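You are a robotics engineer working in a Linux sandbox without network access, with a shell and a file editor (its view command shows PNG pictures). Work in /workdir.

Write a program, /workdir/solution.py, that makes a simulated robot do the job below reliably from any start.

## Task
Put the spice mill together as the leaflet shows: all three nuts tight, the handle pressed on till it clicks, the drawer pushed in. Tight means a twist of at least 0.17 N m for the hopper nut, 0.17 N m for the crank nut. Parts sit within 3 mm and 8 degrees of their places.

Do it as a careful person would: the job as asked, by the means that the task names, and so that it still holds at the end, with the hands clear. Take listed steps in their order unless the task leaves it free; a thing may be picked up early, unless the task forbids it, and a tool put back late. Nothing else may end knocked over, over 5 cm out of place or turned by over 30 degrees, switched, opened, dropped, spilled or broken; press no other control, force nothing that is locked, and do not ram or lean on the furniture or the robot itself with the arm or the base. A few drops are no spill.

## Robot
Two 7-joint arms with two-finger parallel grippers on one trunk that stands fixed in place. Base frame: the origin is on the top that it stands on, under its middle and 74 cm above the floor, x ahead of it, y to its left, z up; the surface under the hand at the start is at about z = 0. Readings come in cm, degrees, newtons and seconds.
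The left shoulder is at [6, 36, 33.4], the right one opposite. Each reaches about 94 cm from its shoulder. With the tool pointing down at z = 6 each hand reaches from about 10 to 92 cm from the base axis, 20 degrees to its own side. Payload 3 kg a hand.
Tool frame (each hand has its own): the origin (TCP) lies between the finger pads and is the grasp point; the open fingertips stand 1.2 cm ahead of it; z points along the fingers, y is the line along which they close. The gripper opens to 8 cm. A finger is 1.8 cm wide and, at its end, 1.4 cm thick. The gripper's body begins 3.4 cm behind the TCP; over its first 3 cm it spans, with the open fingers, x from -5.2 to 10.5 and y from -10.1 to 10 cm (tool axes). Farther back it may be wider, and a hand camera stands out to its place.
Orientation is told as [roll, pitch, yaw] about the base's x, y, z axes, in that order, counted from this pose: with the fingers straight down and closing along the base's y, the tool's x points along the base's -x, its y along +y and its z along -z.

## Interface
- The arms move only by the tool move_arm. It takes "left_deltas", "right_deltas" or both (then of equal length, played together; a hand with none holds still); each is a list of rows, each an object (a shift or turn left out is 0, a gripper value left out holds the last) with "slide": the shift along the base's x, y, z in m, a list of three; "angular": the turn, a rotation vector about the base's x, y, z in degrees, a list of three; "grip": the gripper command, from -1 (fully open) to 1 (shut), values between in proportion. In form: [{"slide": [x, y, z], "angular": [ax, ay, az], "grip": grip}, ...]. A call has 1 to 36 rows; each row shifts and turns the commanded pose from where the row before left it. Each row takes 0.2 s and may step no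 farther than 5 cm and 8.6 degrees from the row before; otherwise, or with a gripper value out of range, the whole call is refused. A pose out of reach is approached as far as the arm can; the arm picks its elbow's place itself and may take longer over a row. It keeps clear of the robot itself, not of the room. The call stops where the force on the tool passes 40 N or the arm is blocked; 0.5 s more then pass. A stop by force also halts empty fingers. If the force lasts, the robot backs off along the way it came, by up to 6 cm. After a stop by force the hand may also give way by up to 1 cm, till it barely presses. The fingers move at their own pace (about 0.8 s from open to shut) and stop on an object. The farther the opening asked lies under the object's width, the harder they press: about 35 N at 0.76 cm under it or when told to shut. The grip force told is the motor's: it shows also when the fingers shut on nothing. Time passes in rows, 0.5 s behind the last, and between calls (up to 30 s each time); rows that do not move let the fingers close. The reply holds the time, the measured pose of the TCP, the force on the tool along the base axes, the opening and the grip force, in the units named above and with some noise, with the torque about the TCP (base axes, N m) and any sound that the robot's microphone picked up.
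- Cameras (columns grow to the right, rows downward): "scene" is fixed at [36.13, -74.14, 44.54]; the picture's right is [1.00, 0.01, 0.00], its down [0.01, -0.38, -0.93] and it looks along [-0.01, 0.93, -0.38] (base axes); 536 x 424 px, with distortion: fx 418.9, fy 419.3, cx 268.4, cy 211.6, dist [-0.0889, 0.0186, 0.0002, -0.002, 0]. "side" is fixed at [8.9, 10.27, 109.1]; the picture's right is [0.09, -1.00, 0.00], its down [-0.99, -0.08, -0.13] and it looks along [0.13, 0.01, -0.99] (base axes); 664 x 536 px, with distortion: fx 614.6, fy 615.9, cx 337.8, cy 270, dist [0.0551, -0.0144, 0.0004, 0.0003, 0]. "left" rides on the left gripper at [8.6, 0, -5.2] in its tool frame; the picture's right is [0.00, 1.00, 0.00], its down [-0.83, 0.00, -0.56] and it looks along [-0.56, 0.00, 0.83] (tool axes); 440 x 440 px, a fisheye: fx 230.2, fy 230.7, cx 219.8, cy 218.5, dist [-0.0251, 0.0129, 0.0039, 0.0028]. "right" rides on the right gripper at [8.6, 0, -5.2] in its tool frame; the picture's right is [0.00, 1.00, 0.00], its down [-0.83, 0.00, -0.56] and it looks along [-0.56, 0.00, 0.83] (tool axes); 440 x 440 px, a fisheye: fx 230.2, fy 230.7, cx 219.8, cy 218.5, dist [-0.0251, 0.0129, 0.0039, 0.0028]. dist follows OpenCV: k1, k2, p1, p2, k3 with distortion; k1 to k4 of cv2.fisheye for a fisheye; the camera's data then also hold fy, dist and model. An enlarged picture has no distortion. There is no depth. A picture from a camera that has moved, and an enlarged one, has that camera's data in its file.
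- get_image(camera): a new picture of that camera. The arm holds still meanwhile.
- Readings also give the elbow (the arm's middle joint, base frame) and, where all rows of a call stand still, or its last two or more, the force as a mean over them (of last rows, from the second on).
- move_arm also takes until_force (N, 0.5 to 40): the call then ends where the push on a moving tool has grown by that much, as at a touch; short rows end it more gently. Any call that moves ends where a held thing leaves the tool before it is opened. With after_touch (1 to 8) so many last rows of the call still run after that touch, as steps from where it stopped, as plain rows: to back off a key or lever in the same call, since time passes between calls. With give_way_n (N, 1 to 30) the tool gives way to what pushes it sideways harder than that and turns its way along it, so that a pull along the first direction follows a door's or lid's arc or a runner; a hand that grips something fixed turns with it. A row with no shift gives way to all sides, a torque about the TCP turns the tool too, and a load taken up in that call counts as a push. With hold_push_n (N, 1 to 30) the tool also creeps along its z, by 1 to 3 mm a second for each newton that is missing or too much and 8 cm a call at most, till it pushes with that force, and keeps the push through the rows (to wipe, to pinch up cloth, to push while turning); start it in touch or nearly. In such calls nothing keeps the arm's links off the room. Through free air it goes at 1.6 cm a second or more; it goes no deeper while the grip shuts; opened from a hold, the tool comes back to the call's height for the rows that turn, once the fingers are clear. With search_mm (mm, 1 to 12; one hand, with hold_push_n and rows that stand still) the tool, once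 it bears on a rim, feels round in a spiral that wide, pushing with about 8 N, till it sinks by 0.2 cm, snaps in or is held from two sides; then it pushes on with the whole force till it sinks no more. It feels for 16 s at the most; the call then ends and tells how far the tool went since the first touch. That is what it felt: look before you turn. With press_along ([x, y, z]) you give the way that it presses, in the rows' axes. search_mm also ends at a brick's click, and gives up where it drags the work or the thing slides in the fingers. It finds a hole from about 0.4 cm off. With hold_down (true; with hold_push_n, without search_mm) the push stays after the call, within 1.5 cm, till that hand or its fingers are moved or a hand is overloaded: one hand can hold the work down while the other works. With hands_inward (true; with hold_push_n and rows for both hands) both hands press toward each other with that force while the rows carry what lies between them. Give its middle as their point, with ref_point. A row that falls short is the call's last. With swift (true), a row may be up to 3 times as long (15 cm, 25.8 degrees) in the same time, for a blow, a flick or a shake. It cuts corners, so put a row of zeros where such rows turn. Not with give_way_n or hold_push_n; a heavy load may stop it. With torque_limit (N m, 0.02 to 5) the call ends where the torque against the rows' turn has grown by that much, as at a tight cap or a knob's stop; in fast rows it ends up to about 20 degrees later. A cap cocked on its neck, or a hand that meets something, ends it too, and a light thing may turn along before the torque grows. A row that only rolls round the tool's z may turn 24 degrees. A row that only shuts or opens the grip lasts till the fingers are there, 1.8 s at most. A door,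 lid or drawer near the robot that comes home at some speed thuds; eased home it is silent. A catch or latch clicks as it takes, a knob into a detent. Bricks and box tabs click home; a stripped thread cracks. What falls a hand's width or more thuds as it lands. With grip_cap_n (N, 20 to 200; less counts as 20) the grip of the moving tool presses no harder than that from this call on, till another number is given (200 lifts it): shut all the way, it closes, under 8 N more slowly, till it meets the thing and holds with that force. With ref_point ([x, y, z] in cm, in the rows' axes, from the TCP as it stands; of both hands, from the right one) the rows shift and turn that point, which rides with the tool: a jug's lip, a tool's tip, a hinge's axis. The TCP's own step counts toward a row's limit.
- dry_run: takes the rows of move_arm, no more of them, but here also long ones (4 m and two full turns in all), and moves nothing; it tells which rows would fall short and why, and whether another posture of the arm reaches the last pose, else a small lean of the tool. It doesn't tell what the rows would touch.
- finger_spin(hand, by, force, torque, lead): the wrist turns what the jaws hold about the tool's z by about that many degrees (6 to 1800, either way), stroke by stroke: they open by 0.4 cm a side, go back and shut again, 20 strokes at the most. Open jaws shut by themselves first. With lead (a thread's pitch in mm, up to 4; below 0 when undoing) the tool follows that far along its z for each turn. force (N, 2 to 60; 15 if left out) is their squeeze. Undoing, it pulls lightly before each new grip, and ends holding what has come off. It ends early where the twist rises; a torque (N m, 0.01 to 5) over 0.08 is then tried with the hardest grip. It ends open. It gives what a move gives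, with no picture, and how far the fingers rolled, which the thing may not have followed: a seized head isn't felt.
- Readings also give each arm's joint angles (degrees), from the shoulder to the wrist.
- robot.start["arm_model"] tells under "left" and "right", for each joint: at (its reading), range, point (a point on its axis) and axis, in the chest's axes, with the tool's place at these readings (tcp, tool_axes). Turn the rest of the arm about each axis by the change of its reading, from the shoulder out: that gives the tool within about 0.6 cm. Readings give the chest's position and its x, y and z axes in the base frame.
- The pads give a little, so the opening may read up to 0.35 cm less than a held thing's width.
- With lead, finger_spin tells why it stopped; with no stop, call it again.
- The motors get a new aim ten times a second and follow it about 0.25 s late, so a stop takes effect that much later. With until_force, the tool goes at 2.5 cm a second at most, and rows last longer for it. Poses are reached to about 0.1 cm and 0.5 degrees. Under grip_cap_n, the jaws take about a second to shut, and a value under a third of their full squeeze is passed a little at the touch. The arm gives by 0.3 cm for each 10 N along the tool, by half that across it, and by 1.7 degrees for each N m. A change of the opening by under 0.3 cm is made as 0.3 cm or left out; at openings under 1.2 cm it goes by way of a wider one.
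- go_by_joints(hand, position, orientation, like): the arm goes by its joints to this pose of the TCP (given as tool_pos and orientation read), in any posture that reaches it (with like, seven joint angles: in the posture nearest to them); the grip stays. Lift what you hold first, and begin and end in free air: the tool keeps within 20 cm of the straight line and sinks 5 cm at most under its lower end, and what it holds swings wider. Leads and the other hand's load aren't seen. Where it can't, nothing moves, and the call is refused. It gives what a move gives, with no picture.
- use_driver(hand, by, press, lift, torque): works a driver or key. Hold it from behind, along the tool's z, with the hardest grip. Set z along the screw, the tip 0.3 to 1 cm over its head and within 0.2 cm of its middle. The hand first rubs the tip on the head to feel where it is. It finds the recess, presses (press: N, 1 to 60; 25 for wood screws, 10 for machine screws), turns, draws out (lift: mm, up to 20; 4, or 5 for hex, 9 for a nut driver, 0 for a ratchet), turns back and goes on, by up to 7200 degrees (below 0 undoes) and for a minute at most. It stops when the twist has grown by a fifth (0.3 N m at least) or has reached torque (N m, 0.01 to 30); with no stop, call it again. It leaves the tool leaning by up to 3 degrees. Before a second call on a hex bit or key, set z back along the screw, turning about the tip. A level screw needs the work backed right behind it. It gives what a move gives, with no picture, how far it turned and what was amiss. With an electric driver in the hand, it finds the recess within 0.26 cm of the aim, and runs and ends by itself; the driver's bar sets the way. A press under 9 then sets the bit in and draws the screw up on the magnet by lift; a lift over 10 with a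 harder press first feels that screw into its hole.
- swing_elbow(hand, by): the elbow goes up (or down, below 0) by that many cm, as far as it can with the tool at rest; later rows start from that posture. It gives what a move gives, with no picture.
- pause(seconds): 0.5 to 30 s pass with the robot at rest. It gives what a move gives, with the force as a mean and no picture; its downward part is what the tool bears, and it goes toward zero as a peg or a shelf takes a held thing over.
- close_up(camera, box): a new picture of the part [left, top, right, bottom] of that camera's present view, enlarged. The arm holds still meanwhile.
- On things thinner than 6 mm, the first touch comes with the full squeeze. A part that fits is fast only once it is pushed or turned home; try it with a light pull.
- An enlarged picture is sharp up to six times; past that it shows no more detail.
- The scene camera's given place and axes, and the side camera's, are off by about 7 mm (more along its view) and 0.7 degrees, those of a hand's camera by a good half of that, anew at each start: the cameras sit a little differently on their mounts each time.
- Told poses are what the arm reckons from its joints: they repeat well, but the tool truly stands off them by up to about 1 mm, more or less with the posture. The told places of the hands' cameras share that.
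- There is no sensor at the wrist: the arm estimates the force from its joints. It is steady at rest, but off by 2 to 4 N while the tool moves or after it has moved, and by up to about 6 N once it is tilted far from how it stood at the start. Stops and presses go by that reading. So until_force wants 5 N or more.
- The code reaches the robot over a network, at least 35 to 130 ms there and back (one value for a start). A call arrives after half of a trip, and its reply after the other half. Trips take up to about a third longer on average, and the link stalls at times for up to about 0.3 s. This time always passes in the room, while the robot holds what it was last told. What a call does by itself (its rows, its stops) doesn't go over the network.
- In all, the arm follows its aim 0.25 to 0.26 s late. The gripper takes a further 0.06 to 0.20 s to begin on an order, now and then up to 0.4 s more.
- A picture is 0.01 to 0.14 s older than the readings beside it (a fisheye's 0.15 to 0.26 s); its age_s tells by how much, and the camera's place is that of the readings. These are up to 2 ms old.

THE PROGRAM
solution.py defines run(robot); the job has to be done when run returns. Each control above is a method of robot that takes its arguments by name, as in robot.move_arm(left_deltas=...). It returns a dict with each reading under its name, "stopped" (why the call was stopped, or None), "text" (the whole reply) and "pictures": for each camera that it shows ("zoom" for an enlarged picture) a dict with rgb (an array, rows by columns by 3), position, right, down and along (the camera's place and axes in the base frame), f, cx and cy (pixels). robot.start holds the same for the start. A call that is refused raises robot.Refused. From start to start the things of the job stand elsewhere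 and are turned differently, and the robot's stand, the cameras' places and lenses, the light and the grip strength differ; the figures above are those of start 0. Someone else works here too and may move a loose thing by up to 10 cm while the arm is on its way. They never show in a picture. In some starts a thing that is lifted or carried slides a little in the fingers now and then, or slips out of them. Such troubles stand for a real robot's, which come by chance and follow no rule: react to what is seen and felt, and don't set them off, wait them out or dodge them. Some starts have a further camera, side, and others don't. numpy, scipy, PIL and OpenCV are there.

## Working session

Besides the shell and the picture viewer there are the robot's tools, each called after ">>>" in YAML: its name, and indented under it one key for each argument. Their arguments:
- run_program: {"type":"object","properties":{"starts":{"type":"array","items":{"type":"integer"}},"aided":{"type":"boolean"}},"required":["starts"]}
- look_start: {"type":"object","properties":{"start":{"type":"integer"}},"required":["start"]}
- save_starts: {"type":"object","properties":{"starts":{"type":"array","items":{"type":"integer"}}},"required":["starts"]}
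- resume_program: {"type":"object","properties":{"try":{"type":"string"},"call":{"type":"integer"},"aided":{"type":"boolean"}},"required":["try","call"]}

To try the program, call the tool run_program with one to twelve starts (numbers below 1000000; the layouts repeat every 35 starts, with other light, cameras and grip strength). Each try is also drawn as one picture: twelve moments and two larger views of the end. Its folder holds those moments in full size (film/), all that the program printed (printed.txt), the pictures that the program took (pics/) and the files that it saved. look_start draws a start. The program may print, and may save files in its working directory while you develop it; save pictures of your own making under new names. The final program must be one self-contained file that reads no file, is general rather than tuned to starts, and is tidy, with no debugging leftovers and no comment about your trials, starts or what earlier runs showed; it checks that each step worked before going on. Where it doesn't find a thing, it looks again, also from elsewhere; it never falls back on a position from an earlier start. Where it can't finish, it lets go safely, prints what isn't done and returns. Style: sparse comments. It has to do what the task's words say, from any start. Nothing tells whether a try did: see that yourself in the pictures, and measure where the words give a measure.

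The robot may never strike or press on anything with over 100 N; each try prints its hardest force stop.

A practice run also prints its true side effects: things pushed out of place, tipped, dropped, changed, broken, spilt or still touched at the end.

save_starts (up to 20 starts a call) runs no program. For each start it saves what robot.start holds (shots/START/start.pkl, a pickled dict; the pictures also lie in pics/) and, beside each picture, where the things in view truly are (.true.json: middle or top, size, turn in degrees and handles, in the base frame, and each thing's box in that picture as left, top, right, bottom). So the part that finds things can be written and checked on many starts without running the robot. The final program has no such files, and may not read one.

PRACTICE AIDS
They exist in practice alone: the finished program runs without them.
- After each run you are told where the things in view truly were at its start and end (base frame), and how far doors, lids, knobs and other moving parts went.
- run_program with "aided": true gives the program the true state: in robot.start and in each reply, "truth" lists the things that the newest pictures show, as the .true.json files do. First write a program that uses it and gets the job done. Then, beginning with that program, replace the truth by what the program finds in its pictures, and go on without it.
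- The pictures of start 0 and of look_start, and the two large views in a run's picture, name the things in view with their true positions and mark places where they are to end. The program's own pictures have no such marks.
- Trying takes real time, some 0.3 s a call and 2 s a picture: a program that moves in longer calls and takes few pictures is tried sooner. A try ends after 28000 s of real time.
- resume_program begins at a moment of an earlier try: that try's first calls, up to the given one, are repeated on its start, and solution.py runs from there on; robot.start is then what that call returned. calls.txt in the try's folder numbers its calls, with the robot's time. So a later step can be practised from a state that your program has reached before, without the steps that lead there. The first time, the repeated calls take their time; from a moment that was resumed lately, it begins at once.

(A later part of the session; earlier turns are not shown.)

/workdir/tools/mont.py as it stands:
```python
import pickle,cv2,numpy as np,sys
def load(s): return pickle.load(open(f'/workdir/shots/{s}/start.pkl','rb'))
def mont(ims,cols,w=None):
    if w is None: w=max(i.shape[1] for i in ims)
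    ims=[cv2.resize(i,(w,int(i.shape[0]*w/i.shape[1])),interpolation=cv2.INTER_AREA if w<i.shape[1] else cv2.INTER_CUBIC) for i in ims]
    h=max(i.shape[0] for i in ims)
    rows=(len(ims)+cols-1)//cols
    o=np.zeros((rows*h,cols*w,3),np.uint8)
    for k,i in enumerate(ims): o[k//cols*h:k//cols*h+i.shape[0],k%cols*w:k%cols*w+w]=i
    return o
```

```bash
cd /workdir; python3 -c "
import sys; sys.path.insert(0,'tools')
from mont import *
import json,glob
T={}
for s in range(35):
    th={}
    for c in ['scene','side','left','right']:
        n={}
        for t in json.load(open(f'shots/{s}/pics/000_{c}.true.json'))['things']:
            th[(t['name'],tuple(t['centre']))]=t
    T[s]=sorted(th.values(),key=lambda t:t['name'])
    for t in T[s]: t.pop('box',None)
json.dump(T,open('truth_all.json','w'))
names=sorted({t['name'] for s in T for t in T[s]})
print(names)
print({k for s in T for t in T[s] for k in t})
for n in names:
    print(n)
    print('  sizes',sorted({tuple(t.get('size',())) for s in T for t in T[s] if t['name']==n}))
    c=np.array([t['centre'] for s in T for t in T[s] if t['name']==n]); print('  n',len(c),c.min(0),c.max(0), 'tilt',sorted({t.get('tilt',-1) for s in T for t in T[s] if t['name']==n}))
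    print('  yaw',[int(t.get('yaw',999)) for s in T for t in T[s] if t['name']==n])
"
```

```text
['burr ring', 'burr spindle', 'crank handle', 'crank nut', 'hopper nut', 'mill crank', 'mill drawer', 'mill hopper', 'mill leaflet', 'spice mill case', 'spindle collar', 'spindle holder']
{'centre', 'tilt', 'yaw', 'name', 'foot_top_z', 'size'}
burr ring
  sizes [(4.2, 4.8, 2.4)]
  n 35 [11.1 -8.7  1.2] [61.5 56.5  1.2] tilt [0]
  yaw [-110, 159, 96, -160, 90, -147, -146, -154, -39, 96, -43, 135, -175, 80, -130, -30, 46, -146, 113, 163, 28, 36, -24, 68, 111, -173, -37, 85, -106, -89, -139, -77, 132, -134, -19]
burr spindle
  sizes [(2.6, 2.6, 10.8)]
  n 35 [26.8 -4.8  6.2] [48.2 38.2  6.2] tilt [0]
  yaw [-83, -77, -129, -78, -89, -76, -108, -91, -91, -80, -90, -112, -101, -110, -79, -70, -66, -82, -88, -68, -71, -82, -121, -100, -112, -54, -92, -81, -59, -84, -84, -107, -68, -100, -115]
crank handle
  sizes [(2.6, 2.6, 3.5)]
  n 35 [  5.  -61.7   1.3] [51.  -1.   1.3] tilt [94]
  yaw [155, -97, -138, -168, 85, 54, 1, -100, 79, 174, -70, -161, -8, 19, -167, -177, -119, 39, 124, -8, -5, -88, -83, -158, -15, 62, 147, 43, 172, -111, -136, -85, -176, -107, 70]
crank nut
  sizes [(2.5, 2.5, 2.0)]
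  n 35 [  8.8 -62.    1. ] [51.1 10.3  1. ] tilt [0]
  yaw [-4, 35, 166, -168, 136, -74, 87, -116, 51, -145, 74, -74, 25, 39, 169, 7, -15, 88, 37, 76, -154, -80, -137, -168, -173, 100, -170, 162, 6, -84, 69, 84, 28, 55, 64]
hopper nut
  sizes [(2.5, 2.5, 1.3)]
  n 70 [  3.5 -52.1   0.7] [48.7 13.8  0.7] tilt [0]
  yaw [-23, -53, 153, 92, 105, 161, 16, -13, -115, -33, -107, -16, -38, -102, -50, -60, -80, 24, -53, -170, 21, -103, 6, 82, 27, 105, 90, -76, -10, 5, -156, 7, -45, 98, -74, 137, 101, 83, 99, 111, -162, -36, 91, -157, -90, 19, -31, 106, 172, -21, -179, -6, 53, -152, 8, -163, -88, -103, -102, 152, -57, 178, -180, 154, -88, -46, 75, -38, -77, -26]
mill crank
  sizes [(9.2, 1.8, 2.4)]
  n 35 [  5.3 -51.7   1.2] [54.1 11.8  1.2] tilt [0]
  yaw [-106, -59, -78, -70, -109, 12, 169, 171, 158, -116, 109, -72, -130, 16, -45, 53, -98, 96, 15, 32, -13, -5, 119, 144, 132, -106, 59, -172, -133, -62, -171, 5, -177, 143, -73]
mill drawer
  sizes [(9.6, 12.3, 3.8)]
  n 35 [ 15.  -51.1   1.9] [45.6  3.1  1.9] tilt [0]
  yaw [-89, -70, -96, 3, -110, 174, -15, 35, 159, -83, -21, 165, -49, 53, 135, 107, 51, -103, 21, -2, 68, 84, -100, -84, 78, -37, 91, -54, 7, -100, -56, 152, 176, 176, -11]
mill hopper
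  sizes [(17.4, 7.2, 4.5)]
  n 35 [10.6 -8.   2.3] [52.  64.8  2.3] tilt [0]
  yaw [69, -39, 179, -104, 88, -173, 140, 75, 86, -93, 73, -165, 96, -13, -85, -146, 179, 46, 60, 101, 82, 121, 63, 79, 81, -179, -21, 165, -27, 54, -135, -106, 146, 105, 103]
mill leaflet
  sizes [(42.0, 19.3, 26.5)]
  n 35 [ 58.4 -21.1  13.3] [64.2 22.7 13.3] tilt [0]
  yaw [-86, -91, -87, -92, -93, -92, -92, -87, -93, -85, -89, -91, -88, -90, -91, -89, -92, -90, -93, -86, -92, -91, -88, -90, -87, -86, -90, -90, -91, -89, -90, -88, -90, -92, -92]
spice mill case
  sizes [(19.0, 13.2, 10.5)]
  n 35 [ 17.3 -14.2   5.3] [42.3 19.1  5.3] tilt [0]
  yaw [-88, -50, 117, 75, -88, -42, -90, -90, -82, -91, 6, -65, 66, 93, -83, 93, 91, 127, -96, -77, -143, 1, -96, -84, 99, 103, -90, -86, -151, -120, 166, -90, 15, -85, 161]
spindle collar
  sizes [(2.4, 2.4, 1.1)]
  n 35 [12.7 -4.1  0.6] [59.1 55.7  0.6] tilt [0]
  yaw [-104, 7, -68, -54, 138, 20, -48, 33, -117, 18, -74, -85, 177, 57, -48, -49, -172, -108, 174, 38, -127, -153, -58, -68, -59, 124, -87, 112, -81, -78, -13, 118, -132, 70, 139]
spindle holder
  sizes [(6.0, 6.0, 1.8)]
  n 32 [27.6 -4.8  0.9] [48.2 38.2  0.9] tilt [0]
  yaw [-83, -77, -129, -78, -89, -76, -108, -91, -91, -80, -90, -112, -101, -110, -70, -66, -82, -88, -68, -121, -100, -112, -54, -92, -81, -59, -84, -84, -107, -68, -100, -115]
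```

View /workdir/v/side0.png

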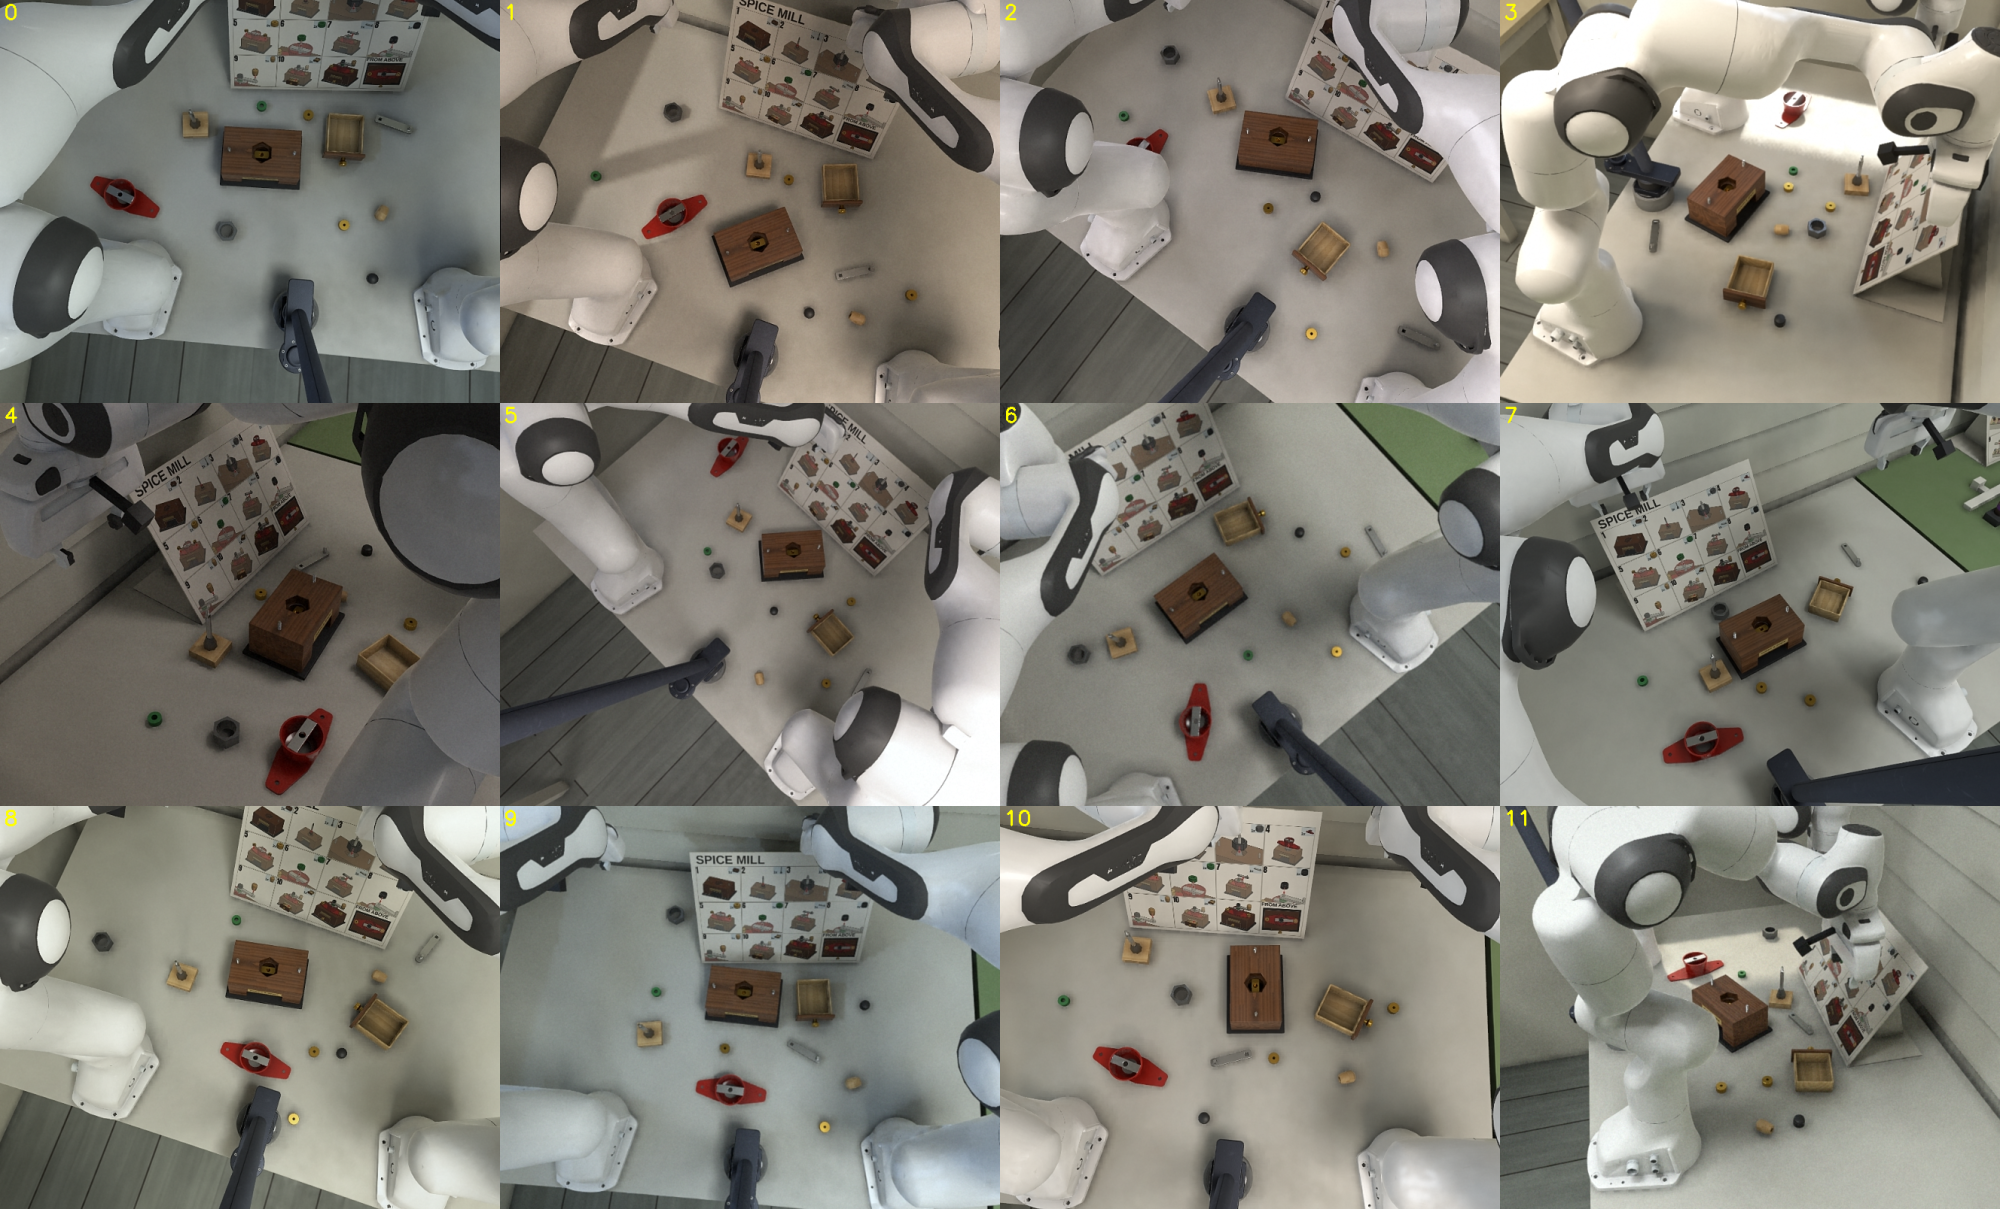

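```bash
cd /workdir; cat > tools/base.py <<'E'
import numpy as np, cv2, pickle, time
from scipy.spatial.transform import Rotation as Rot
R0=np.diag([-1.,1,-1])
def rot(roll=0,pitch=0,yaw=0): return Rot.from_euler('xyz',[roll,pitch,yaw],degrees=True).as_matrix()@R0
def project(pic,P):
    P=np.atleast_2d(P)-pic['position']
    x,y,z=P@pic['right'],P@pic['down'],P@pic['along']
    d=pic.get('dist'); fy=pic.get('fy',pic['f'])
    if pic.get('model')=='fisheye':
        r=np.hypot(x,y)+1e-9; t=np.arctan2(r,z); td=t*(1+d[0]*t**2+d[1]*t**4+d[2]*t**6+d[3]*t**8)
        u,v=x/r*td,y/r*td
    else:
        u,v=x/z,y/z
        if d is not None:
            r2=u*u+v*v; k=1+d[0]*r2+d[1]*r2*r2
            u,v=u*k+2*d[2]*u*v+d[3]*(r2+2*u*u),v*k+d[2]*(r2+2*v*v)+2*d[3]*u*v
    return np.c_[pic['f']*u+pic['cx'],fy*v+pic['cy']]
class B:
    def __init__(s,robot): s.r=robot; s.last=robot.start; s.n=0
    def pose(s,h): return np.array(s.last[h+'_tool_pos'],float),rot(*s.last[h+'_orientation'])
    def call(s,name,**k):
        t=time.time(); s.last=getattr(s.r,name)(**k); return s.last
    def rows(s,h,p,R,grip=None,step=4.,ang=8.):
        p0,Ra=s.pose(h); d=np.array(p,float)-p0; w=Rot.from_matrix(R@Ra.T).as_rotvec(degrees=True) if R is not None else np.zeros(3)
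        n=max(1,int(np.ceil(max(np.linalg.norm(d)/step,np.linalg.norm(w)/ang))))
        row={'slide':list(d/n/100),'angular':list(w/n)}
        if grip is not None: row['grip']=grip
        return [row]*n
    def go(s,h,p,R=None,grip=None,step=4.,ang=8.,**k):
        rows=s.rows(h,p,R,grip,step,ang)
        for i in range(0,len(rows),36):
            r=s.call('move_arm',**{h+'_deltas':rows[i:i+36]},**k)
            if r['stopped']: print('STOP',r['stopped']); break
        return r
    def img(s,cam): return s.call('get_image',camera=cam)['pictures'][cam]
    def zoom(s,pic,cam,P,half):
        u=project(pic,P)[0]
        return s.call('close_up',camera=cam,box=[int(u[0]-half),int(u[1]-half),int(u[0]+half),int(u[1]+half)])['pictures']['zoom']
def save(name,pic):
    cv2.imwrite(name+'.png',pic['rgb'][:,:,::-1]); pickle.dump(pic,open(name+'.pkl','wb'))
E
cat tools/base.py > solution.py; cat >> solution.py <<'E'
def run(robot):
    b=B(robot)
    r=b.go('left',[40,45,40],rot())
    print(r['text']); print(r.keys(), r['pictures'].keys())
    r=b.go('right',[47,-1,36],rot(0,-12,0))
    print(r['text'])
    t=time.time()
    pic=b.img('right'); save('leaf',pic); print(time.time()-t)
    print(b.last['text'])
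    for i,z in enumerate([21,13,5]):
        for j,y in enumerate([14.5,4.5,-5.5,-15.5]):
            x=62.6+(z-13.3)*0.68-(y+0.7)*0.07
            zp=b.zoom(pic,'right',[x,y,z],52); save(f'leaf{i}{j}',zp)
    print(b.last['text']); print({k:(v if k!='rgb' else v.shape) for k,v in zp.items()})
E
```

```text
(no output)
```

>>> run_program:
  starts: [0]

```text
start 0: the program ran to its end; ended at 5 s after 15 calls; force stops 0; side effects: none; picture: runs/003_start0/film.png
truly, at the start (base frame, cm): spice mill case middle [34.4, 10.7, 5.3], turned -88.0 degrees; burr spindle middle [41.6, 27.1, 6.2], turned -83.0 degrees; burr ring middle [16.7, 17.1, 1.2], turned -110.0 degrees; mill hopper middle [22.7, 42.0, 2.3], turned 69.0 degrees; spindle collar middle [47.8, 11.7, 0.6], turned -104.0 degrees; mill crank middle [46.0, -20.5, 1.2], turned -106.0 degrees; mill drawer middle [40.5, -8.6, 1.9], turned -89.0 degrees; hopper nut middle [20.6, -10.0, 0.7], turned -23.0 degrees; hopper nut middle [46.5, 0.2, 0.7], turned -53.0 degrees; crank nut middle [8.8, -17.2, 1.0], turned -4.0 degrees; crank handle middle [24.1, -18.5, 1.3], turned 155.0 degrees; mill leaflet middle [62.6, -0.7, 13.3], turned -86.0 degrees; spindle holder middle [41.6, 27.1, 0.9], turned -83.0 degrees
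truly, at the end (base frame, cm): spice mill case middle [34.4, 10.7, 5.3], turned -88.0 degrees; burr spindle middle [41.6, 27.1, 6.2], turned -83.0 degrees; burr ring middle [16.7, 17.1, 1.2], turned -110.0 degrees; mill hopper middle [22.7, 42.0, 2.3], turned 69.0 degrees; spindle collar middle [47.8, 11.7, 0.6], turned -104.0 degrees; mill crank middle [46.0, -20.5, 1.2], turned -106.0 degrees; mill drawer middle [40.5, -8.6, 1.9], turned -89.0 degrees; hopper nut middle [20.6, -10.0, 0.7], turned -23.0 degrees; hopper nut middle [46.5, 0.2, 0.7], turned -53.0 degrees; crank nut middle [8.8, -17.2, 1.0], turned -4.0 degrees; crank handle middle [24.1, -18.5, 1.3], turned 155.0 degrees; mill leaflet middle [62.6, -0.7, 13.3], turned -86.0 degrees; spindle holder middle [41.6, 27.1, 0.9], turned -83.0 degrees
time_s: 1.9
left_tool_pos: [39.95, 45.04, 39.99]
left_orientation: [-0.1, 0.0, -0.1]
left_force: [-0.3, -0.8, 0.7]
left_moment: [0.13, -0.2, -0.02]
left_width: 8.01
left_grip_force: 0.0
left_joint angles: [-2.6, -38.4, -10.0, 143.8, -6.4, 74.3, -8.8]
left_elbow: [-7.3, 36.81, 63.19]
right_tool_pos: [63.46, -15.38, 29.51]
right_orientation: [0.0, 0.0, 0.0]
right_force: [-0.5, 0.6, 0.4]
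right_moment: [-0.06, -0.04, 0.0]
right_width: 8.01
right_grip_force: 0.1
right_joint angles: [13.8, 12.6, 6.3, 107.7, -1.6, 59.7, 20.8]
right_elbow: [20.28, -31.62, 62.41]
left joints allow a turn about the tool's z of: [250.0, -190.0]
chest position: [-0.0, -0.01, 33.4]
chest axes: [[1.0, 0.0002, 0.0], [-0.0002, 1.0, 0.0], [0.0, 0.0, 1.0]]
dict_keys(['stopped', 'text', 'time_s', 'left_tool_pos', 'left_orientation', 'left_force', 'left_moment', 'left_width', 'left_grip_force', 'left_joint angles', 'left_elbow', 'right_tool_pos', 'right_orientation', 'right_force', 'right_moment', 'right_width', 'right_grip_force', 'right_joint angles', 'right_elbow', "left joints allow a turn about the tool's z of", 'chest position', 'chest axes', 'pictures']) dict_keys([])
time_s: 3.8
left_tool_pos: [39.95, 45.04, 39.98]
left_orientation: [0.0, 0.0, -0.1]
left_force: [-0.2, -0.3, 0.5]
left_moment: [0.08, -0.18, -0.01]
left_width: 8.01
left_grip_force: 0.1
left_joint angles: [-2.6, -38.4, -10.0, 143.8, -6.4, 74.3, -8.8]
left_elbow: [-7.3, 36.81, 63.19]
right_tool_pos: [47.03, -0.98, 35.99]
right_orientation: [0.0, -12.0, 0.1]
right_force: [0.7, -1.2, 0.7]
right_moment: [0.25, 0.05, 0.0]
right_width: 8.01
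right_grip_force: 0.0
right_joint angles: [24.8, -7.4, 17.2, 125.1, -7.2, 53.2, 45.8]
right_elbow: [8.39, -32.2, 65.78]
right joints allow a turn about the tool's z of: [70.0, -250.0]
chest position: [-0.0, -0.01, 33.4]
chest axes: [[1.0, 0.0, 0.0], [0.0, 1.0, 0.0], [0.0, 0.0, 1.0]]
0.7129147052764893
taken
3.16 times; it has an f, cx and cy of its own
{'position': array([37.43, -0.96, 39.23]), 'right': array([-0.0015,  1.    ,  0.0011]), 'down': array([6.913e-01, 3.000e-04, 7.226e-01]), 'along': array([ 0.7226,  0.0019, -0.6913]), 'f': 727.1, 'cx': 534.3, 'cy': 453.7, 'age_s': 0.235, 'rgb': (440, 440, 3)}
```

```bash
cd /workdir; ls runs/003_start0 runs/003_start0/*/ | head -70; cat runs/003_start0/calls.txt | cut -c1-200 | head; python3 -c "
import sys; sys.path.insert(0,'tools')
from mont import *
import glob
f=sorted(glob.glob('runs/003_start0/**/leaf??.png',recursive=True)); print(len(f))
cv2.imwrite('v/leaf.png',mont([cv2.imread(x) for x in f],4,480))
"
```

```text
runs/003_start0:
calls.txt
film
film.png
leaf.pkl
leaf.png
leaf00.pkl
leaf00.png
leaf01.pkl
leaf01.png
leaf02.pkl
leaf02.png
leaf03.pkl
leaf03.png
leaf10.pkl
leaf10.png
leaf11.pkl
leaf11.png
leaf12.pkl
leaf12.png
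leaf13.pkl
leaf13.png
leaf20.pkl
leaf20.png
leaf21.pkl
leaf21.png
leaf22.pkl
leaf22.png
leaf23.pkl
leaf23.png
pics
printed.txt
solution.py

runs/003_start0/film/:
00_0s.png
01_0s.png
02_0s.png
03_0s.png
04_0s.png
05_0s.png
06_5s.png
07_5s.png
08_5s.png
09_5s.png
10_5s.png
11_5s.png

runs/003_start0/pics/:
000_left.json
000_left.png
000_right.json
000_right.png
000_scene.json
000_scene.png
000_side.json
000_side.png
003_right.json
003_right.png
004_zoom.json
004_zoom.png
005_zoom.json
005_zoom.png
006_zoom.json
006_zoom.png
007_zoom.json
007_zoom.png
008_zoom.json
008_zoom.png
009_zoom.json
1 1.9 s move_arm
2 3.8 s move_arm
3 3.8 s get_image
4 3.9 s close_up
5 4.0 s close_up
6 4.0 s close_up
7 4.1 s close_up
8 4.1 s close_up
9 4.2 s close_up
10 4.2 s close_up
12
```

View /workdir/v/leaf.png

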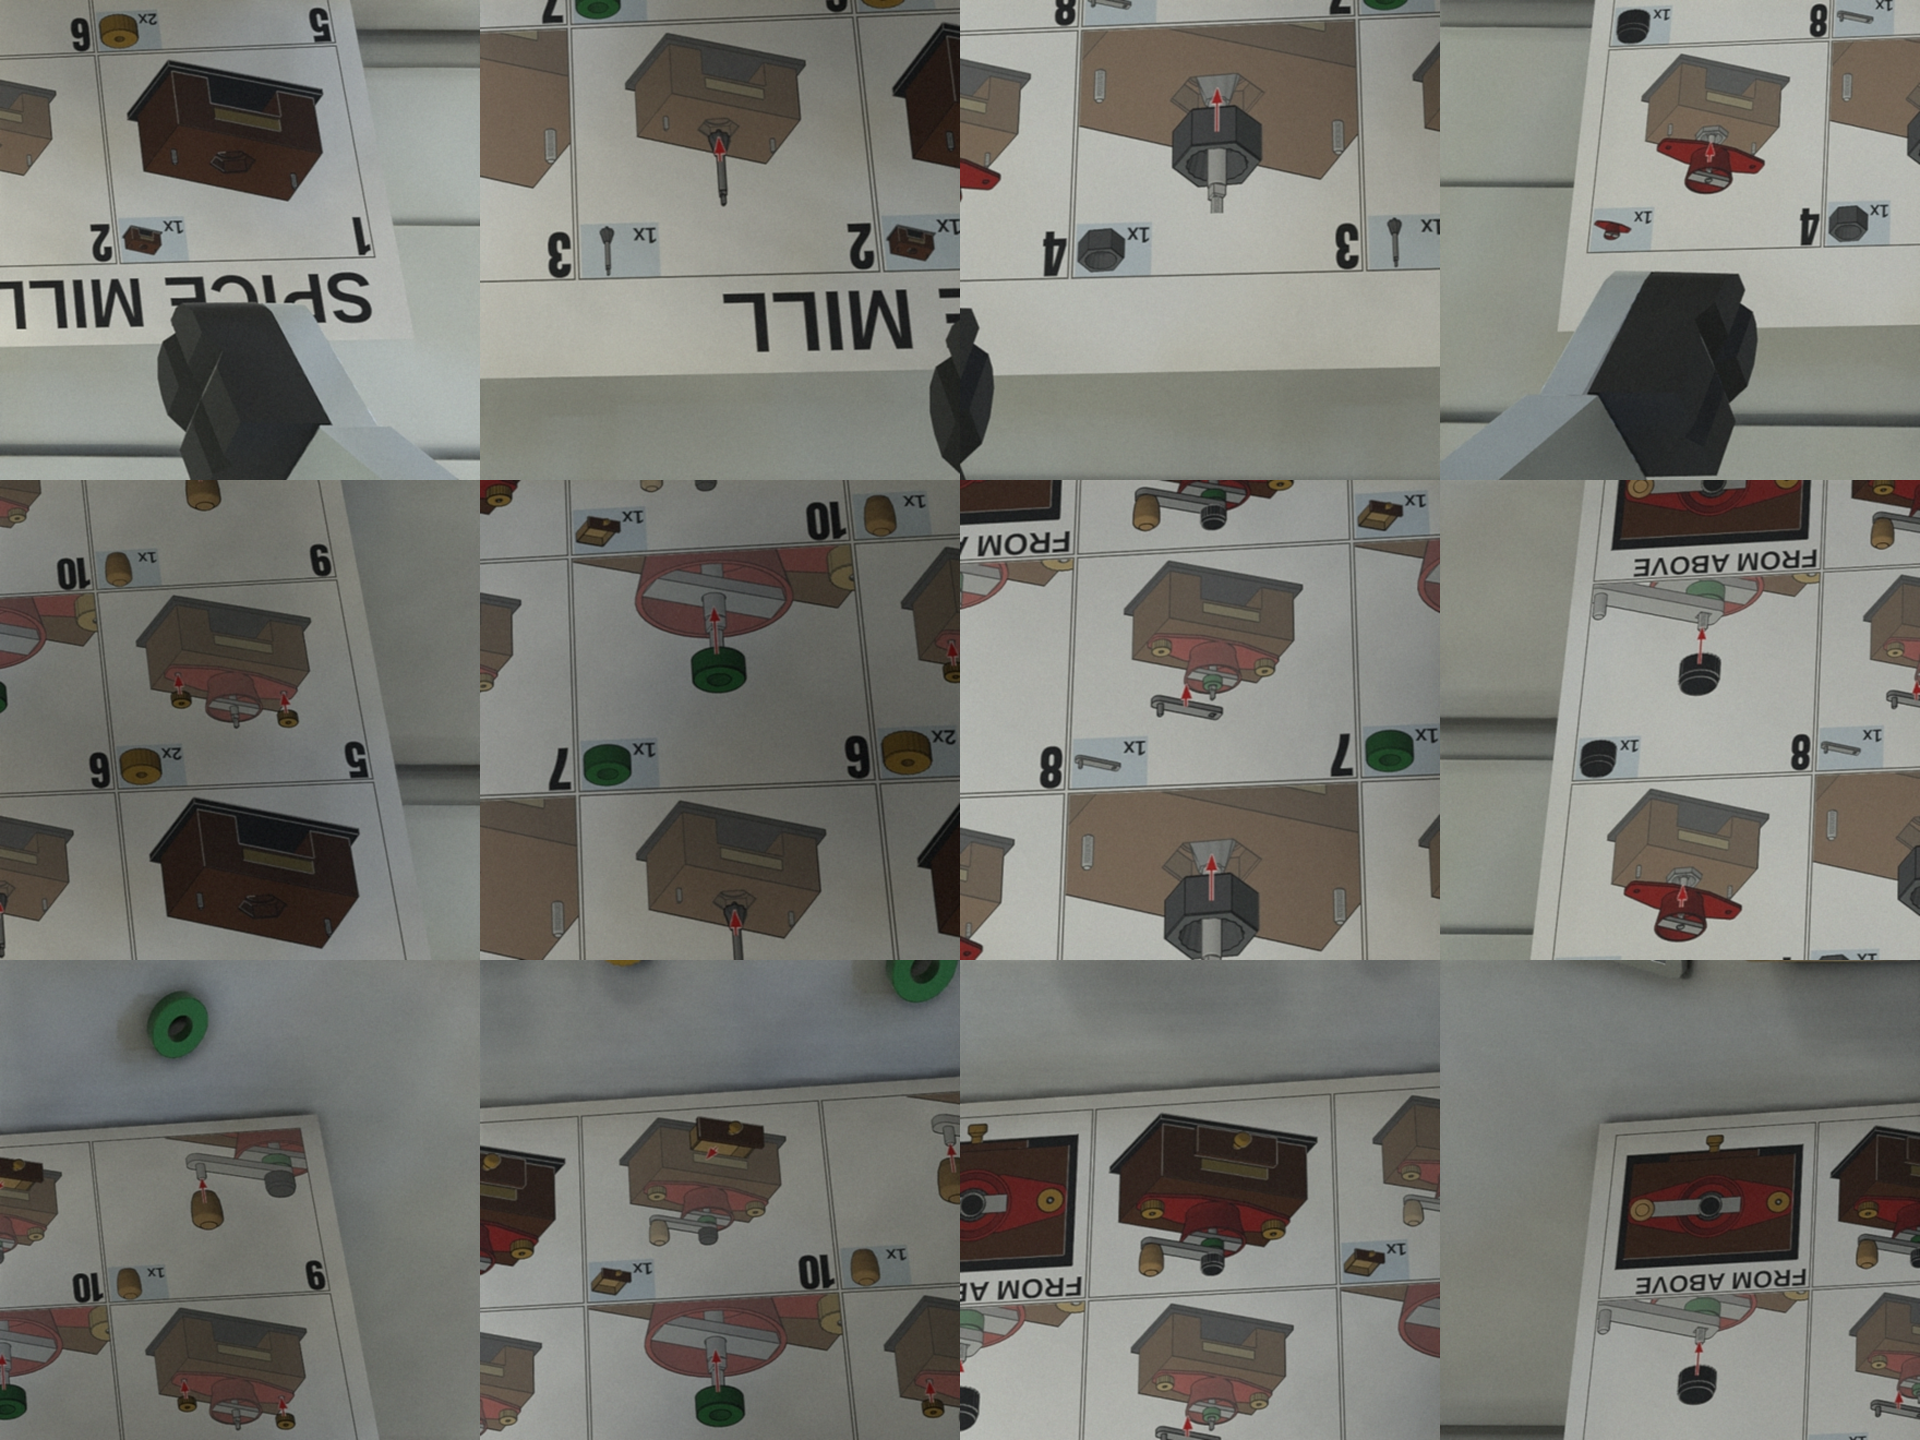

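```bash
cd /workdir
cat tools/base.py > solution.py; cat >> solution.py <<'E'
CAM=np.array([8.6,0,-5.2]); AL=np.array([-0.562,0,0.827])
def run(robot):
    b=B(robot)
    def view(h,name,P,dist,yaw,pitch,half,roll=0):
        R=Rot.from_euler('z',yaw,degrees=True).as_matrix()@rot(roll,pitch,0)
        p=np.array(P)-R@AL*dist-R@CAM
        p0,_=b.pose(h)
        if np.linalg.norm(p0[:2]-p[:2])>12:
            b.go(h,[p0[0],p0[1],max(p0[2],22)]); b.go(h,[p[0],p[1],max(p[2],22)],R)
        r=b.go(h,p,R)
        print(name,p.round(1),r[h+'_tool_pos'],r[h+'_orientation'],r[h+'_joint angles'])
        b.call('pause',seconds=0.5)
        pic=b.img(h); pic['pose']=b.pose(h); save(name+'_w',pic)
        z=b.zoom(pic,h,P,half); z['pose']=pic['pose']; save(name,z)
        return pic
    b.go('right',[40,-35,36],rot())
    b.go('left',[40,35,36],rot())
    L='left'
    view(L,'sp1',[41.6,27.1,10],18,0,-10,37)
    pic=view(L,'sp2',[41.6,27.1,6],24,20,-15,65)
    save('sp3',b.zoom(pic,L,[41.6,27.1,2.5],37))
    view(L,'hop1',[22.7,42,2.3],20,70,20,110)
    view(L,'hop2',[22.7,42,2.3],20,-20,0,110)
    view(L,'ring1',[16.7,17.1,1.2],18,-70,25,40)
    view(L,'ring2',[16.7,17.1,1.2],18,-70,0,40)
    view(L,'col1',[47.8,11.7,0.6],24,-40,15,37)
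    pic=view(L,'case1',[34.4,10.7,8],22,0,30,110)
    save('case2',b.zoom(pic,L,[34.4,10.7,7],40))
    pic=view(L,'case3',[34.4,10.7,8],22,0,-5,110)
    save('case4',b.zoom(pic,L,[34.4,10.7,7],40))
    save('case5',b.zoom(pic,L,[34.4,17.7,9],37))
    b.go('left',[40,40,36],rot())
    L='right'
    view(L,'crank1',[46,-20.5,1.2],20,0,25,60)
    view(L,'crank2',[46,-20.5,1.2],20,-15,-5,60)
    view(L,'dr1',[40.5,-8.6,2],24,0,30,80)
    view(L,'dr2',[40.5,-8.6,2],24,40,0,80)
    view(L,'han1',[24.1,-18.5,1.3],17,65,25,37)
    view(L,'han2',[24.1,-18.5,1.3],17,130,-10,37)
    view(L,'han3',[24.1,-18.5,1.3],17,-20,-10,37)
    view(L,'nut1',[20.6,-10,0.7],16,50,0,37)
    view(L,'cn1',[8.8,-17.2,1],17,130,0,37)
E
```

```text
(no output)
```

>>> run_program:
  starts: [0]

```text
start 0: the program crashed; ended at 7 s after 5 calls; force stops 0; side effects: none; picture: runs/004_start0/film.png
truly, at the start (base frame, cm): spice mill case middle [34.4, 10.7, 5.3], turned -88.0 degrees; burr spindle middle [41.6, 27.1, 6.2], turned -83.0 degrees; burr ring middle [16.7, 17.1, 1.2], turned -110.0 degrees; mill hopper middle [22.7, 42.0, 2.3], turned 69.0 degrees; spindle collar middle [47.8, 11.7, 0.6], turned -104.0 degrees; mill crank middle [46.0, -20.5, 1.2], turned -106.0 degrees; mill drawer middle [40.5, -8.6, 1.9], turned -89.0 degrees; hopper nut middle [20.6, -10.0, 0.7], turned -23.0 degrees; hopper nut middle [46.5, 0.2, 0.7], turned -53.0 degrees; crank nut middle [8.8, -17.2, 1.0], turned -4.0 degrees; crank handle middle [24.1, -18.5, 1.3], turned 155.0 degrees; mill leaflet middle [62.6, -0.7, 13.3], turned -86.0 degrees; spindle holder middle [41.6, 27.1, 0.9], turned -83.0 degrees
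truly, at the end (base frame, cm): spice mill case middle [34.4, 10.7, 5.3], turned -88.0 degrees; burr spindle middle [41.6, 27.1, 6.2], turned -83.0 degrees; burr ring middle [16.7, 17.1, 1.2], turned -110.0 degrees; mill hopper middle [22.7, 42.0, 2.3], turned 69.0 degrees; spindle collar middle [47.8, 11.7, 0.6], turned -104.0 degrees; mill crank middle [46.0, -20.5, 1.2], turned -106.0 degrees; mill drawer middle [40.5, -8.6, 1.9], turned -89.0 degrees; hopper nut middle [20.6, -10.0, 0.7], turned -23.0 degrees; hopper nut middle [46.5, 0.2, 0.7], turned -53.0 degrees; crank nut middle [8.8, -17.2, 1.0], turned -4.0 degrees; crank handle middle [24.1, -18.5, 1.3], turned 155.0 degrees; spindle holder middle [41.6, 27.1, 0.9], turned -83.0 degrees; mill leaflet middle [62.6, -0.7, 13.3], turned -86.0 degrees
sp1 [38.4 27.1 19.3] [38.43, 27.02, 19.42] [0.2, -9.7, 0.1] [8.9, -27.3, 9.3, 172.3, 2.7, 25.6, 15.3]
Traceback (most recent call last):
  File "solution.py", line 59, in run
    view(L,'sp1',[41.6,27.1,10],18,0,-10,37)
    ~~~~^^^^^^^^^^^^^^^^^^^^^^^^^^^^^^^^^^^^
  File "solution.py", line 53, in view
    pic=b.img(h); pic['pose']=b.pose(h); save(name+'_w',pic)
                              ~~~~~~^^^
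  File "solution.py", line 20, in pose
    def pose(s,h): return np.array(s.last[h+'_tool_pos'],float),rot(*s.last[h+'_orientation'])
                                   ~~~~~~^^^^^^^^^^^^^^^
KeyError: 'left_tool_pos'
```

```bash
cd /workdir; python3 - <<'E'
for f in ['tools/base.py','solution.py']:
    s=open(f).read()
    s=s.replace("t=time.time(); s.last=getattr(s.r,name)(**k); return s.last","r=getattr(s.r,name)(**k)\n        if 'left_tool_pos' in r: s.last=r\n        return r")
    open(f,'w').write(s)
E
```

```text
(no output)
```

>>> run_program:
  starts: [0]

```text
start 0: the program crashed; ended at 13 s after 17 calls; force stops 0; side effects: none; picture: runs/005_start0/film.png
truly, at the start (base frame, cm): spice mill case middle [34.4, 10.7, 5.3], turned -88.0 degrees; burr spindle middle [41.6, 27.1, 6.2], turned -83.0 degrees; burr ring middle [16.7, 17.1, 1.2], turned -110.0 degrees; mill hopper middle [22.7, 42.0, 2.3], turned 69.0 degrees; spindle collar middle [47.8, 11.7, 0.6], turned -104.0 degrees; mill crank middle [46.0, -20.5, 1.2], turned -106.0 degrees; mill drawer middle [40.5, -8.6, 1.9], turned -89.0 degrees; hopper nut middle [20.6, -10.0, 0.7], turned -23.0 degrees; hopper nut middle [46.5, 0.2, 0.7], turned -53.0 degrees; crank nut middle [8.8, -17.2, 1.0], turned -4.0 degrees; crank handle middle [24.1, -18.5, 1.3], turned 155.0 degrees; mill leaflet middle [62.6, -0.7, 13.3], turned -86.0 degrees; spindle holder middle [41.6, 27.1, 0.9], turned -83.0 degrees
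truly, at the end (base frame, cm): spice mill case middle [34.4, 10.7, 5.3], turned -88.0 degrees; burr spindle middle [41.6, 27.1, 6.2], turned -83.0 degrees; burr ring middle [16.7, 17.1, 1.2], turned -110.0 degrees; mill hopper middle [22.7, 42.0, 2.3], turned 69.0 degrees; spindle collar middle [47.8, 11.7, 0.6], turned -104.0 degrees; mill crank middle [46.0, -20.5, 1.2], turned -106.0 degrees; mill drawer middle [40.5, -8.6, 1.9], turned -89.0 degrees; hopper nut middle [20.6, -10.0, 0.7], turned -23.0 degrees; hopper nut middle [46.5, 0.2, 0.7], turned -53.0 degrees; crank nut middle [8.8, -17.2, 1.0], turned -4.0 degrees; crank handle middle [24.1, -18.5, 1.3], turned 155.0 degrees; spindle holder middle [41.6, 27.1, 0.9], turned -83.0 degrees; mill leaflet middle [62.6, -0.7, 13.3], turned -86.0 degrees
sp1 [38.4 27.1 19.3] [38.44, 27.07, 19.33] [0.0, -9.7, 0.0] [9.0, -27.2, 9.0, 172.4, 2.8, 25.2, 14.9]
sp2 [33.6 24.2 18.9] [33.67, 24.22, 18.84] [0.1, -15.4, 20.3] [-20.7, -64.3, 72.6, 173.8, 67.8, 51.1, 7.1]
hop1 [23.2 43.3 13.9] [31.6, 27.99, 22.05] [-2.3, -8.4, 30.1] [-35.6, -98.5, 70.0, 173.7, 73.2, 92.2, 0.5]
Traceback (most recent call last):
  File "solution.py", line 64, in run
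    view(L,'hop1',[22.7,42,2.3],20,70,20,110)
    ~~~~^^^^^^^^^^^^^^^^^^^^^^^^^^^^^^^^^^^^^
  File "solution.py", line 56, in view
    z=b.zoom(pic,h,P,half); z['pose']=pic['pose']; save(name,z)
  File "solution.py", line 40, in zoom
    return s.call('close_up',camera=cam,box=[int(u[0]-half),int(u[1]-half),int(u[0]+half),int(u[1]+half)])['pictures']['zoom']
           ~~~~~~^^^^^^^^^^^^^^^^^^^^^^^^^^^^^^^^^^^^^^^^^^^^^^^^^^^^^^^^^^^^^^^^^^^^^^^^^^^^^^^^^^^^^^^^^
  File "solution.py", line 22, in call
    r=getattr(s.r,name)(**k)
Refused: 472 is not a number from 0 to 440
```

```bash
cd /workdir; cat > tools/map.py <<'E'
import json,cv2,numpy as np,sys
sys.path.insert(0,'tools')
from mont import *
T=json.load(open('truth_all.json'))
col={'burr ring':(90,90,90),'burr spindle':(0,0,0),'crank handle':(80,160,230),'crank nut':(0,0,0),'hopper nut':(0,190,220),'mill crank':(180,130,90),'mill drawer':(60,130,190),'mill hopper':(0,0,220),'mill leaflet':(200,200,200),'spice mill case':(30,50,120),'spindle collar':(0,160,0),'spindle holder':(100,190,240)}
S=2.3
def px(p): return (int((72-p[1])*S),int((78-p[0])*S))
ims=[]
for s in range(35):
    im=np.full((int(86*S),int(144*S),3),255,np.uint8)
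    for y in (36,-36): cv2.circle(im,px((6,y)),int(8*S),(120,120,120),-1); cv2.circle(im,px((6,y)),int(26*S),(220,220,220),1)
    cv2.circle(im,px((0,0)),int(5*S),(120,120,120),-1)
    for t in sorted(T[str(s)],key=lambda t:-t['size'][0]):
        a=np.radians(t['yaw']); ex=np.array([np.cos(a),np.sin(a)]); ey=np.array([-ex[1],ex[0]]); c=np.array(t['centre'][:2]); sx,sy=t['size'][:2]
        cv2.fillPoly(im,[np.array([px(c+ex*i*sx/2+ey*j*sy/2) for i,j in((1,1),(1,-1),(-1,-1),(-1,1))])],col[t['name']])
        if t['name'] in('spice mill case','mill drawer'): cv2.line(im,px(c),px(c-ey*(sy/2+(12 if 'case' in t['name'] else 0))),(255,0,255),2)
    cv2.putText(im,str(s),(3,18),0,0.6,(0,0,255),2); cv2.rectangle(im,(0,0),im.shape[1::-1],(0,0,0),1)
    ims.append(im)
cv2.imwrite('v/map.png',mont(ims,6))
for n in col:
    d=[]
    for s in T:
        for t in T[s]:
            if t['name']==n:
                c=np.array(t['centre'][:2]); d.append((np.hypot(*(c-[6,36])),np.hypot(*(c-[6,-36]))))
    d=np.array(d); print(n,'near',np.sort(d.min(1))[:6].round(0),'max',d.min(1).max().round(),'L',d[:,0].min().round(),d[:,0].max().round(),'R',d[:,1].min().round(),d[:,1].max().round())
E
python3 tools/map.py
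```

```text
burr ring near [17. 20. 22. 22. 24. 28.] max 57.0 L 17.0 61.0 R 33.0 100.0
burr spindle near [22. 23. 24. 24. 25. 26.] max 49.0 L 22.0 55.0 R 45.0 83.0
crank handle near [15. 17. 18. 18. 19. 21.] max 52.0 L 40.0 99.0 R 15.0 52.0
crank nut near [11. 12. 13. 15. 18. 19.] max 51.0 L 30.0 101.0 R 11.0 51.0
hopper nut near [15. 16. 16. 17. 17. 18.] max 55.0 L 29.0 91.0 R 15.0 61.0
mill crank near [15. 15. 15. 16. 17. 17.] max 54.0 L 27.0 97.0 R 15.0 55.0
mill drawer near [28. 29. 29. 29. 30. 31.] max 50.0 L 38.0 95.0 R 28.0 52.0
mill hopper near [15. 16. 17. 18. 18. 18.] max 47.0 L 15.0 47.0 R 30.0 107.0
mill leaflet near [54. 58. 58. 59. 60. 60.] max 68.0 L 59.0 79.0 R 54.0 82.0
spice mill case near [21. 25. 30. 33. 35. 36.] max 48.0 L 21.0 61.0 R 30.0 64.0
spindle collar near [18. 19. 19. 21. 24. 25.] max 54.0 L 18.0 54.0 R 34.0 93.0
spindle holder near [22. 23. 24. 24. 25. 26.] max 49.0 L 22.0 55.0 R 45.0 83.0
```

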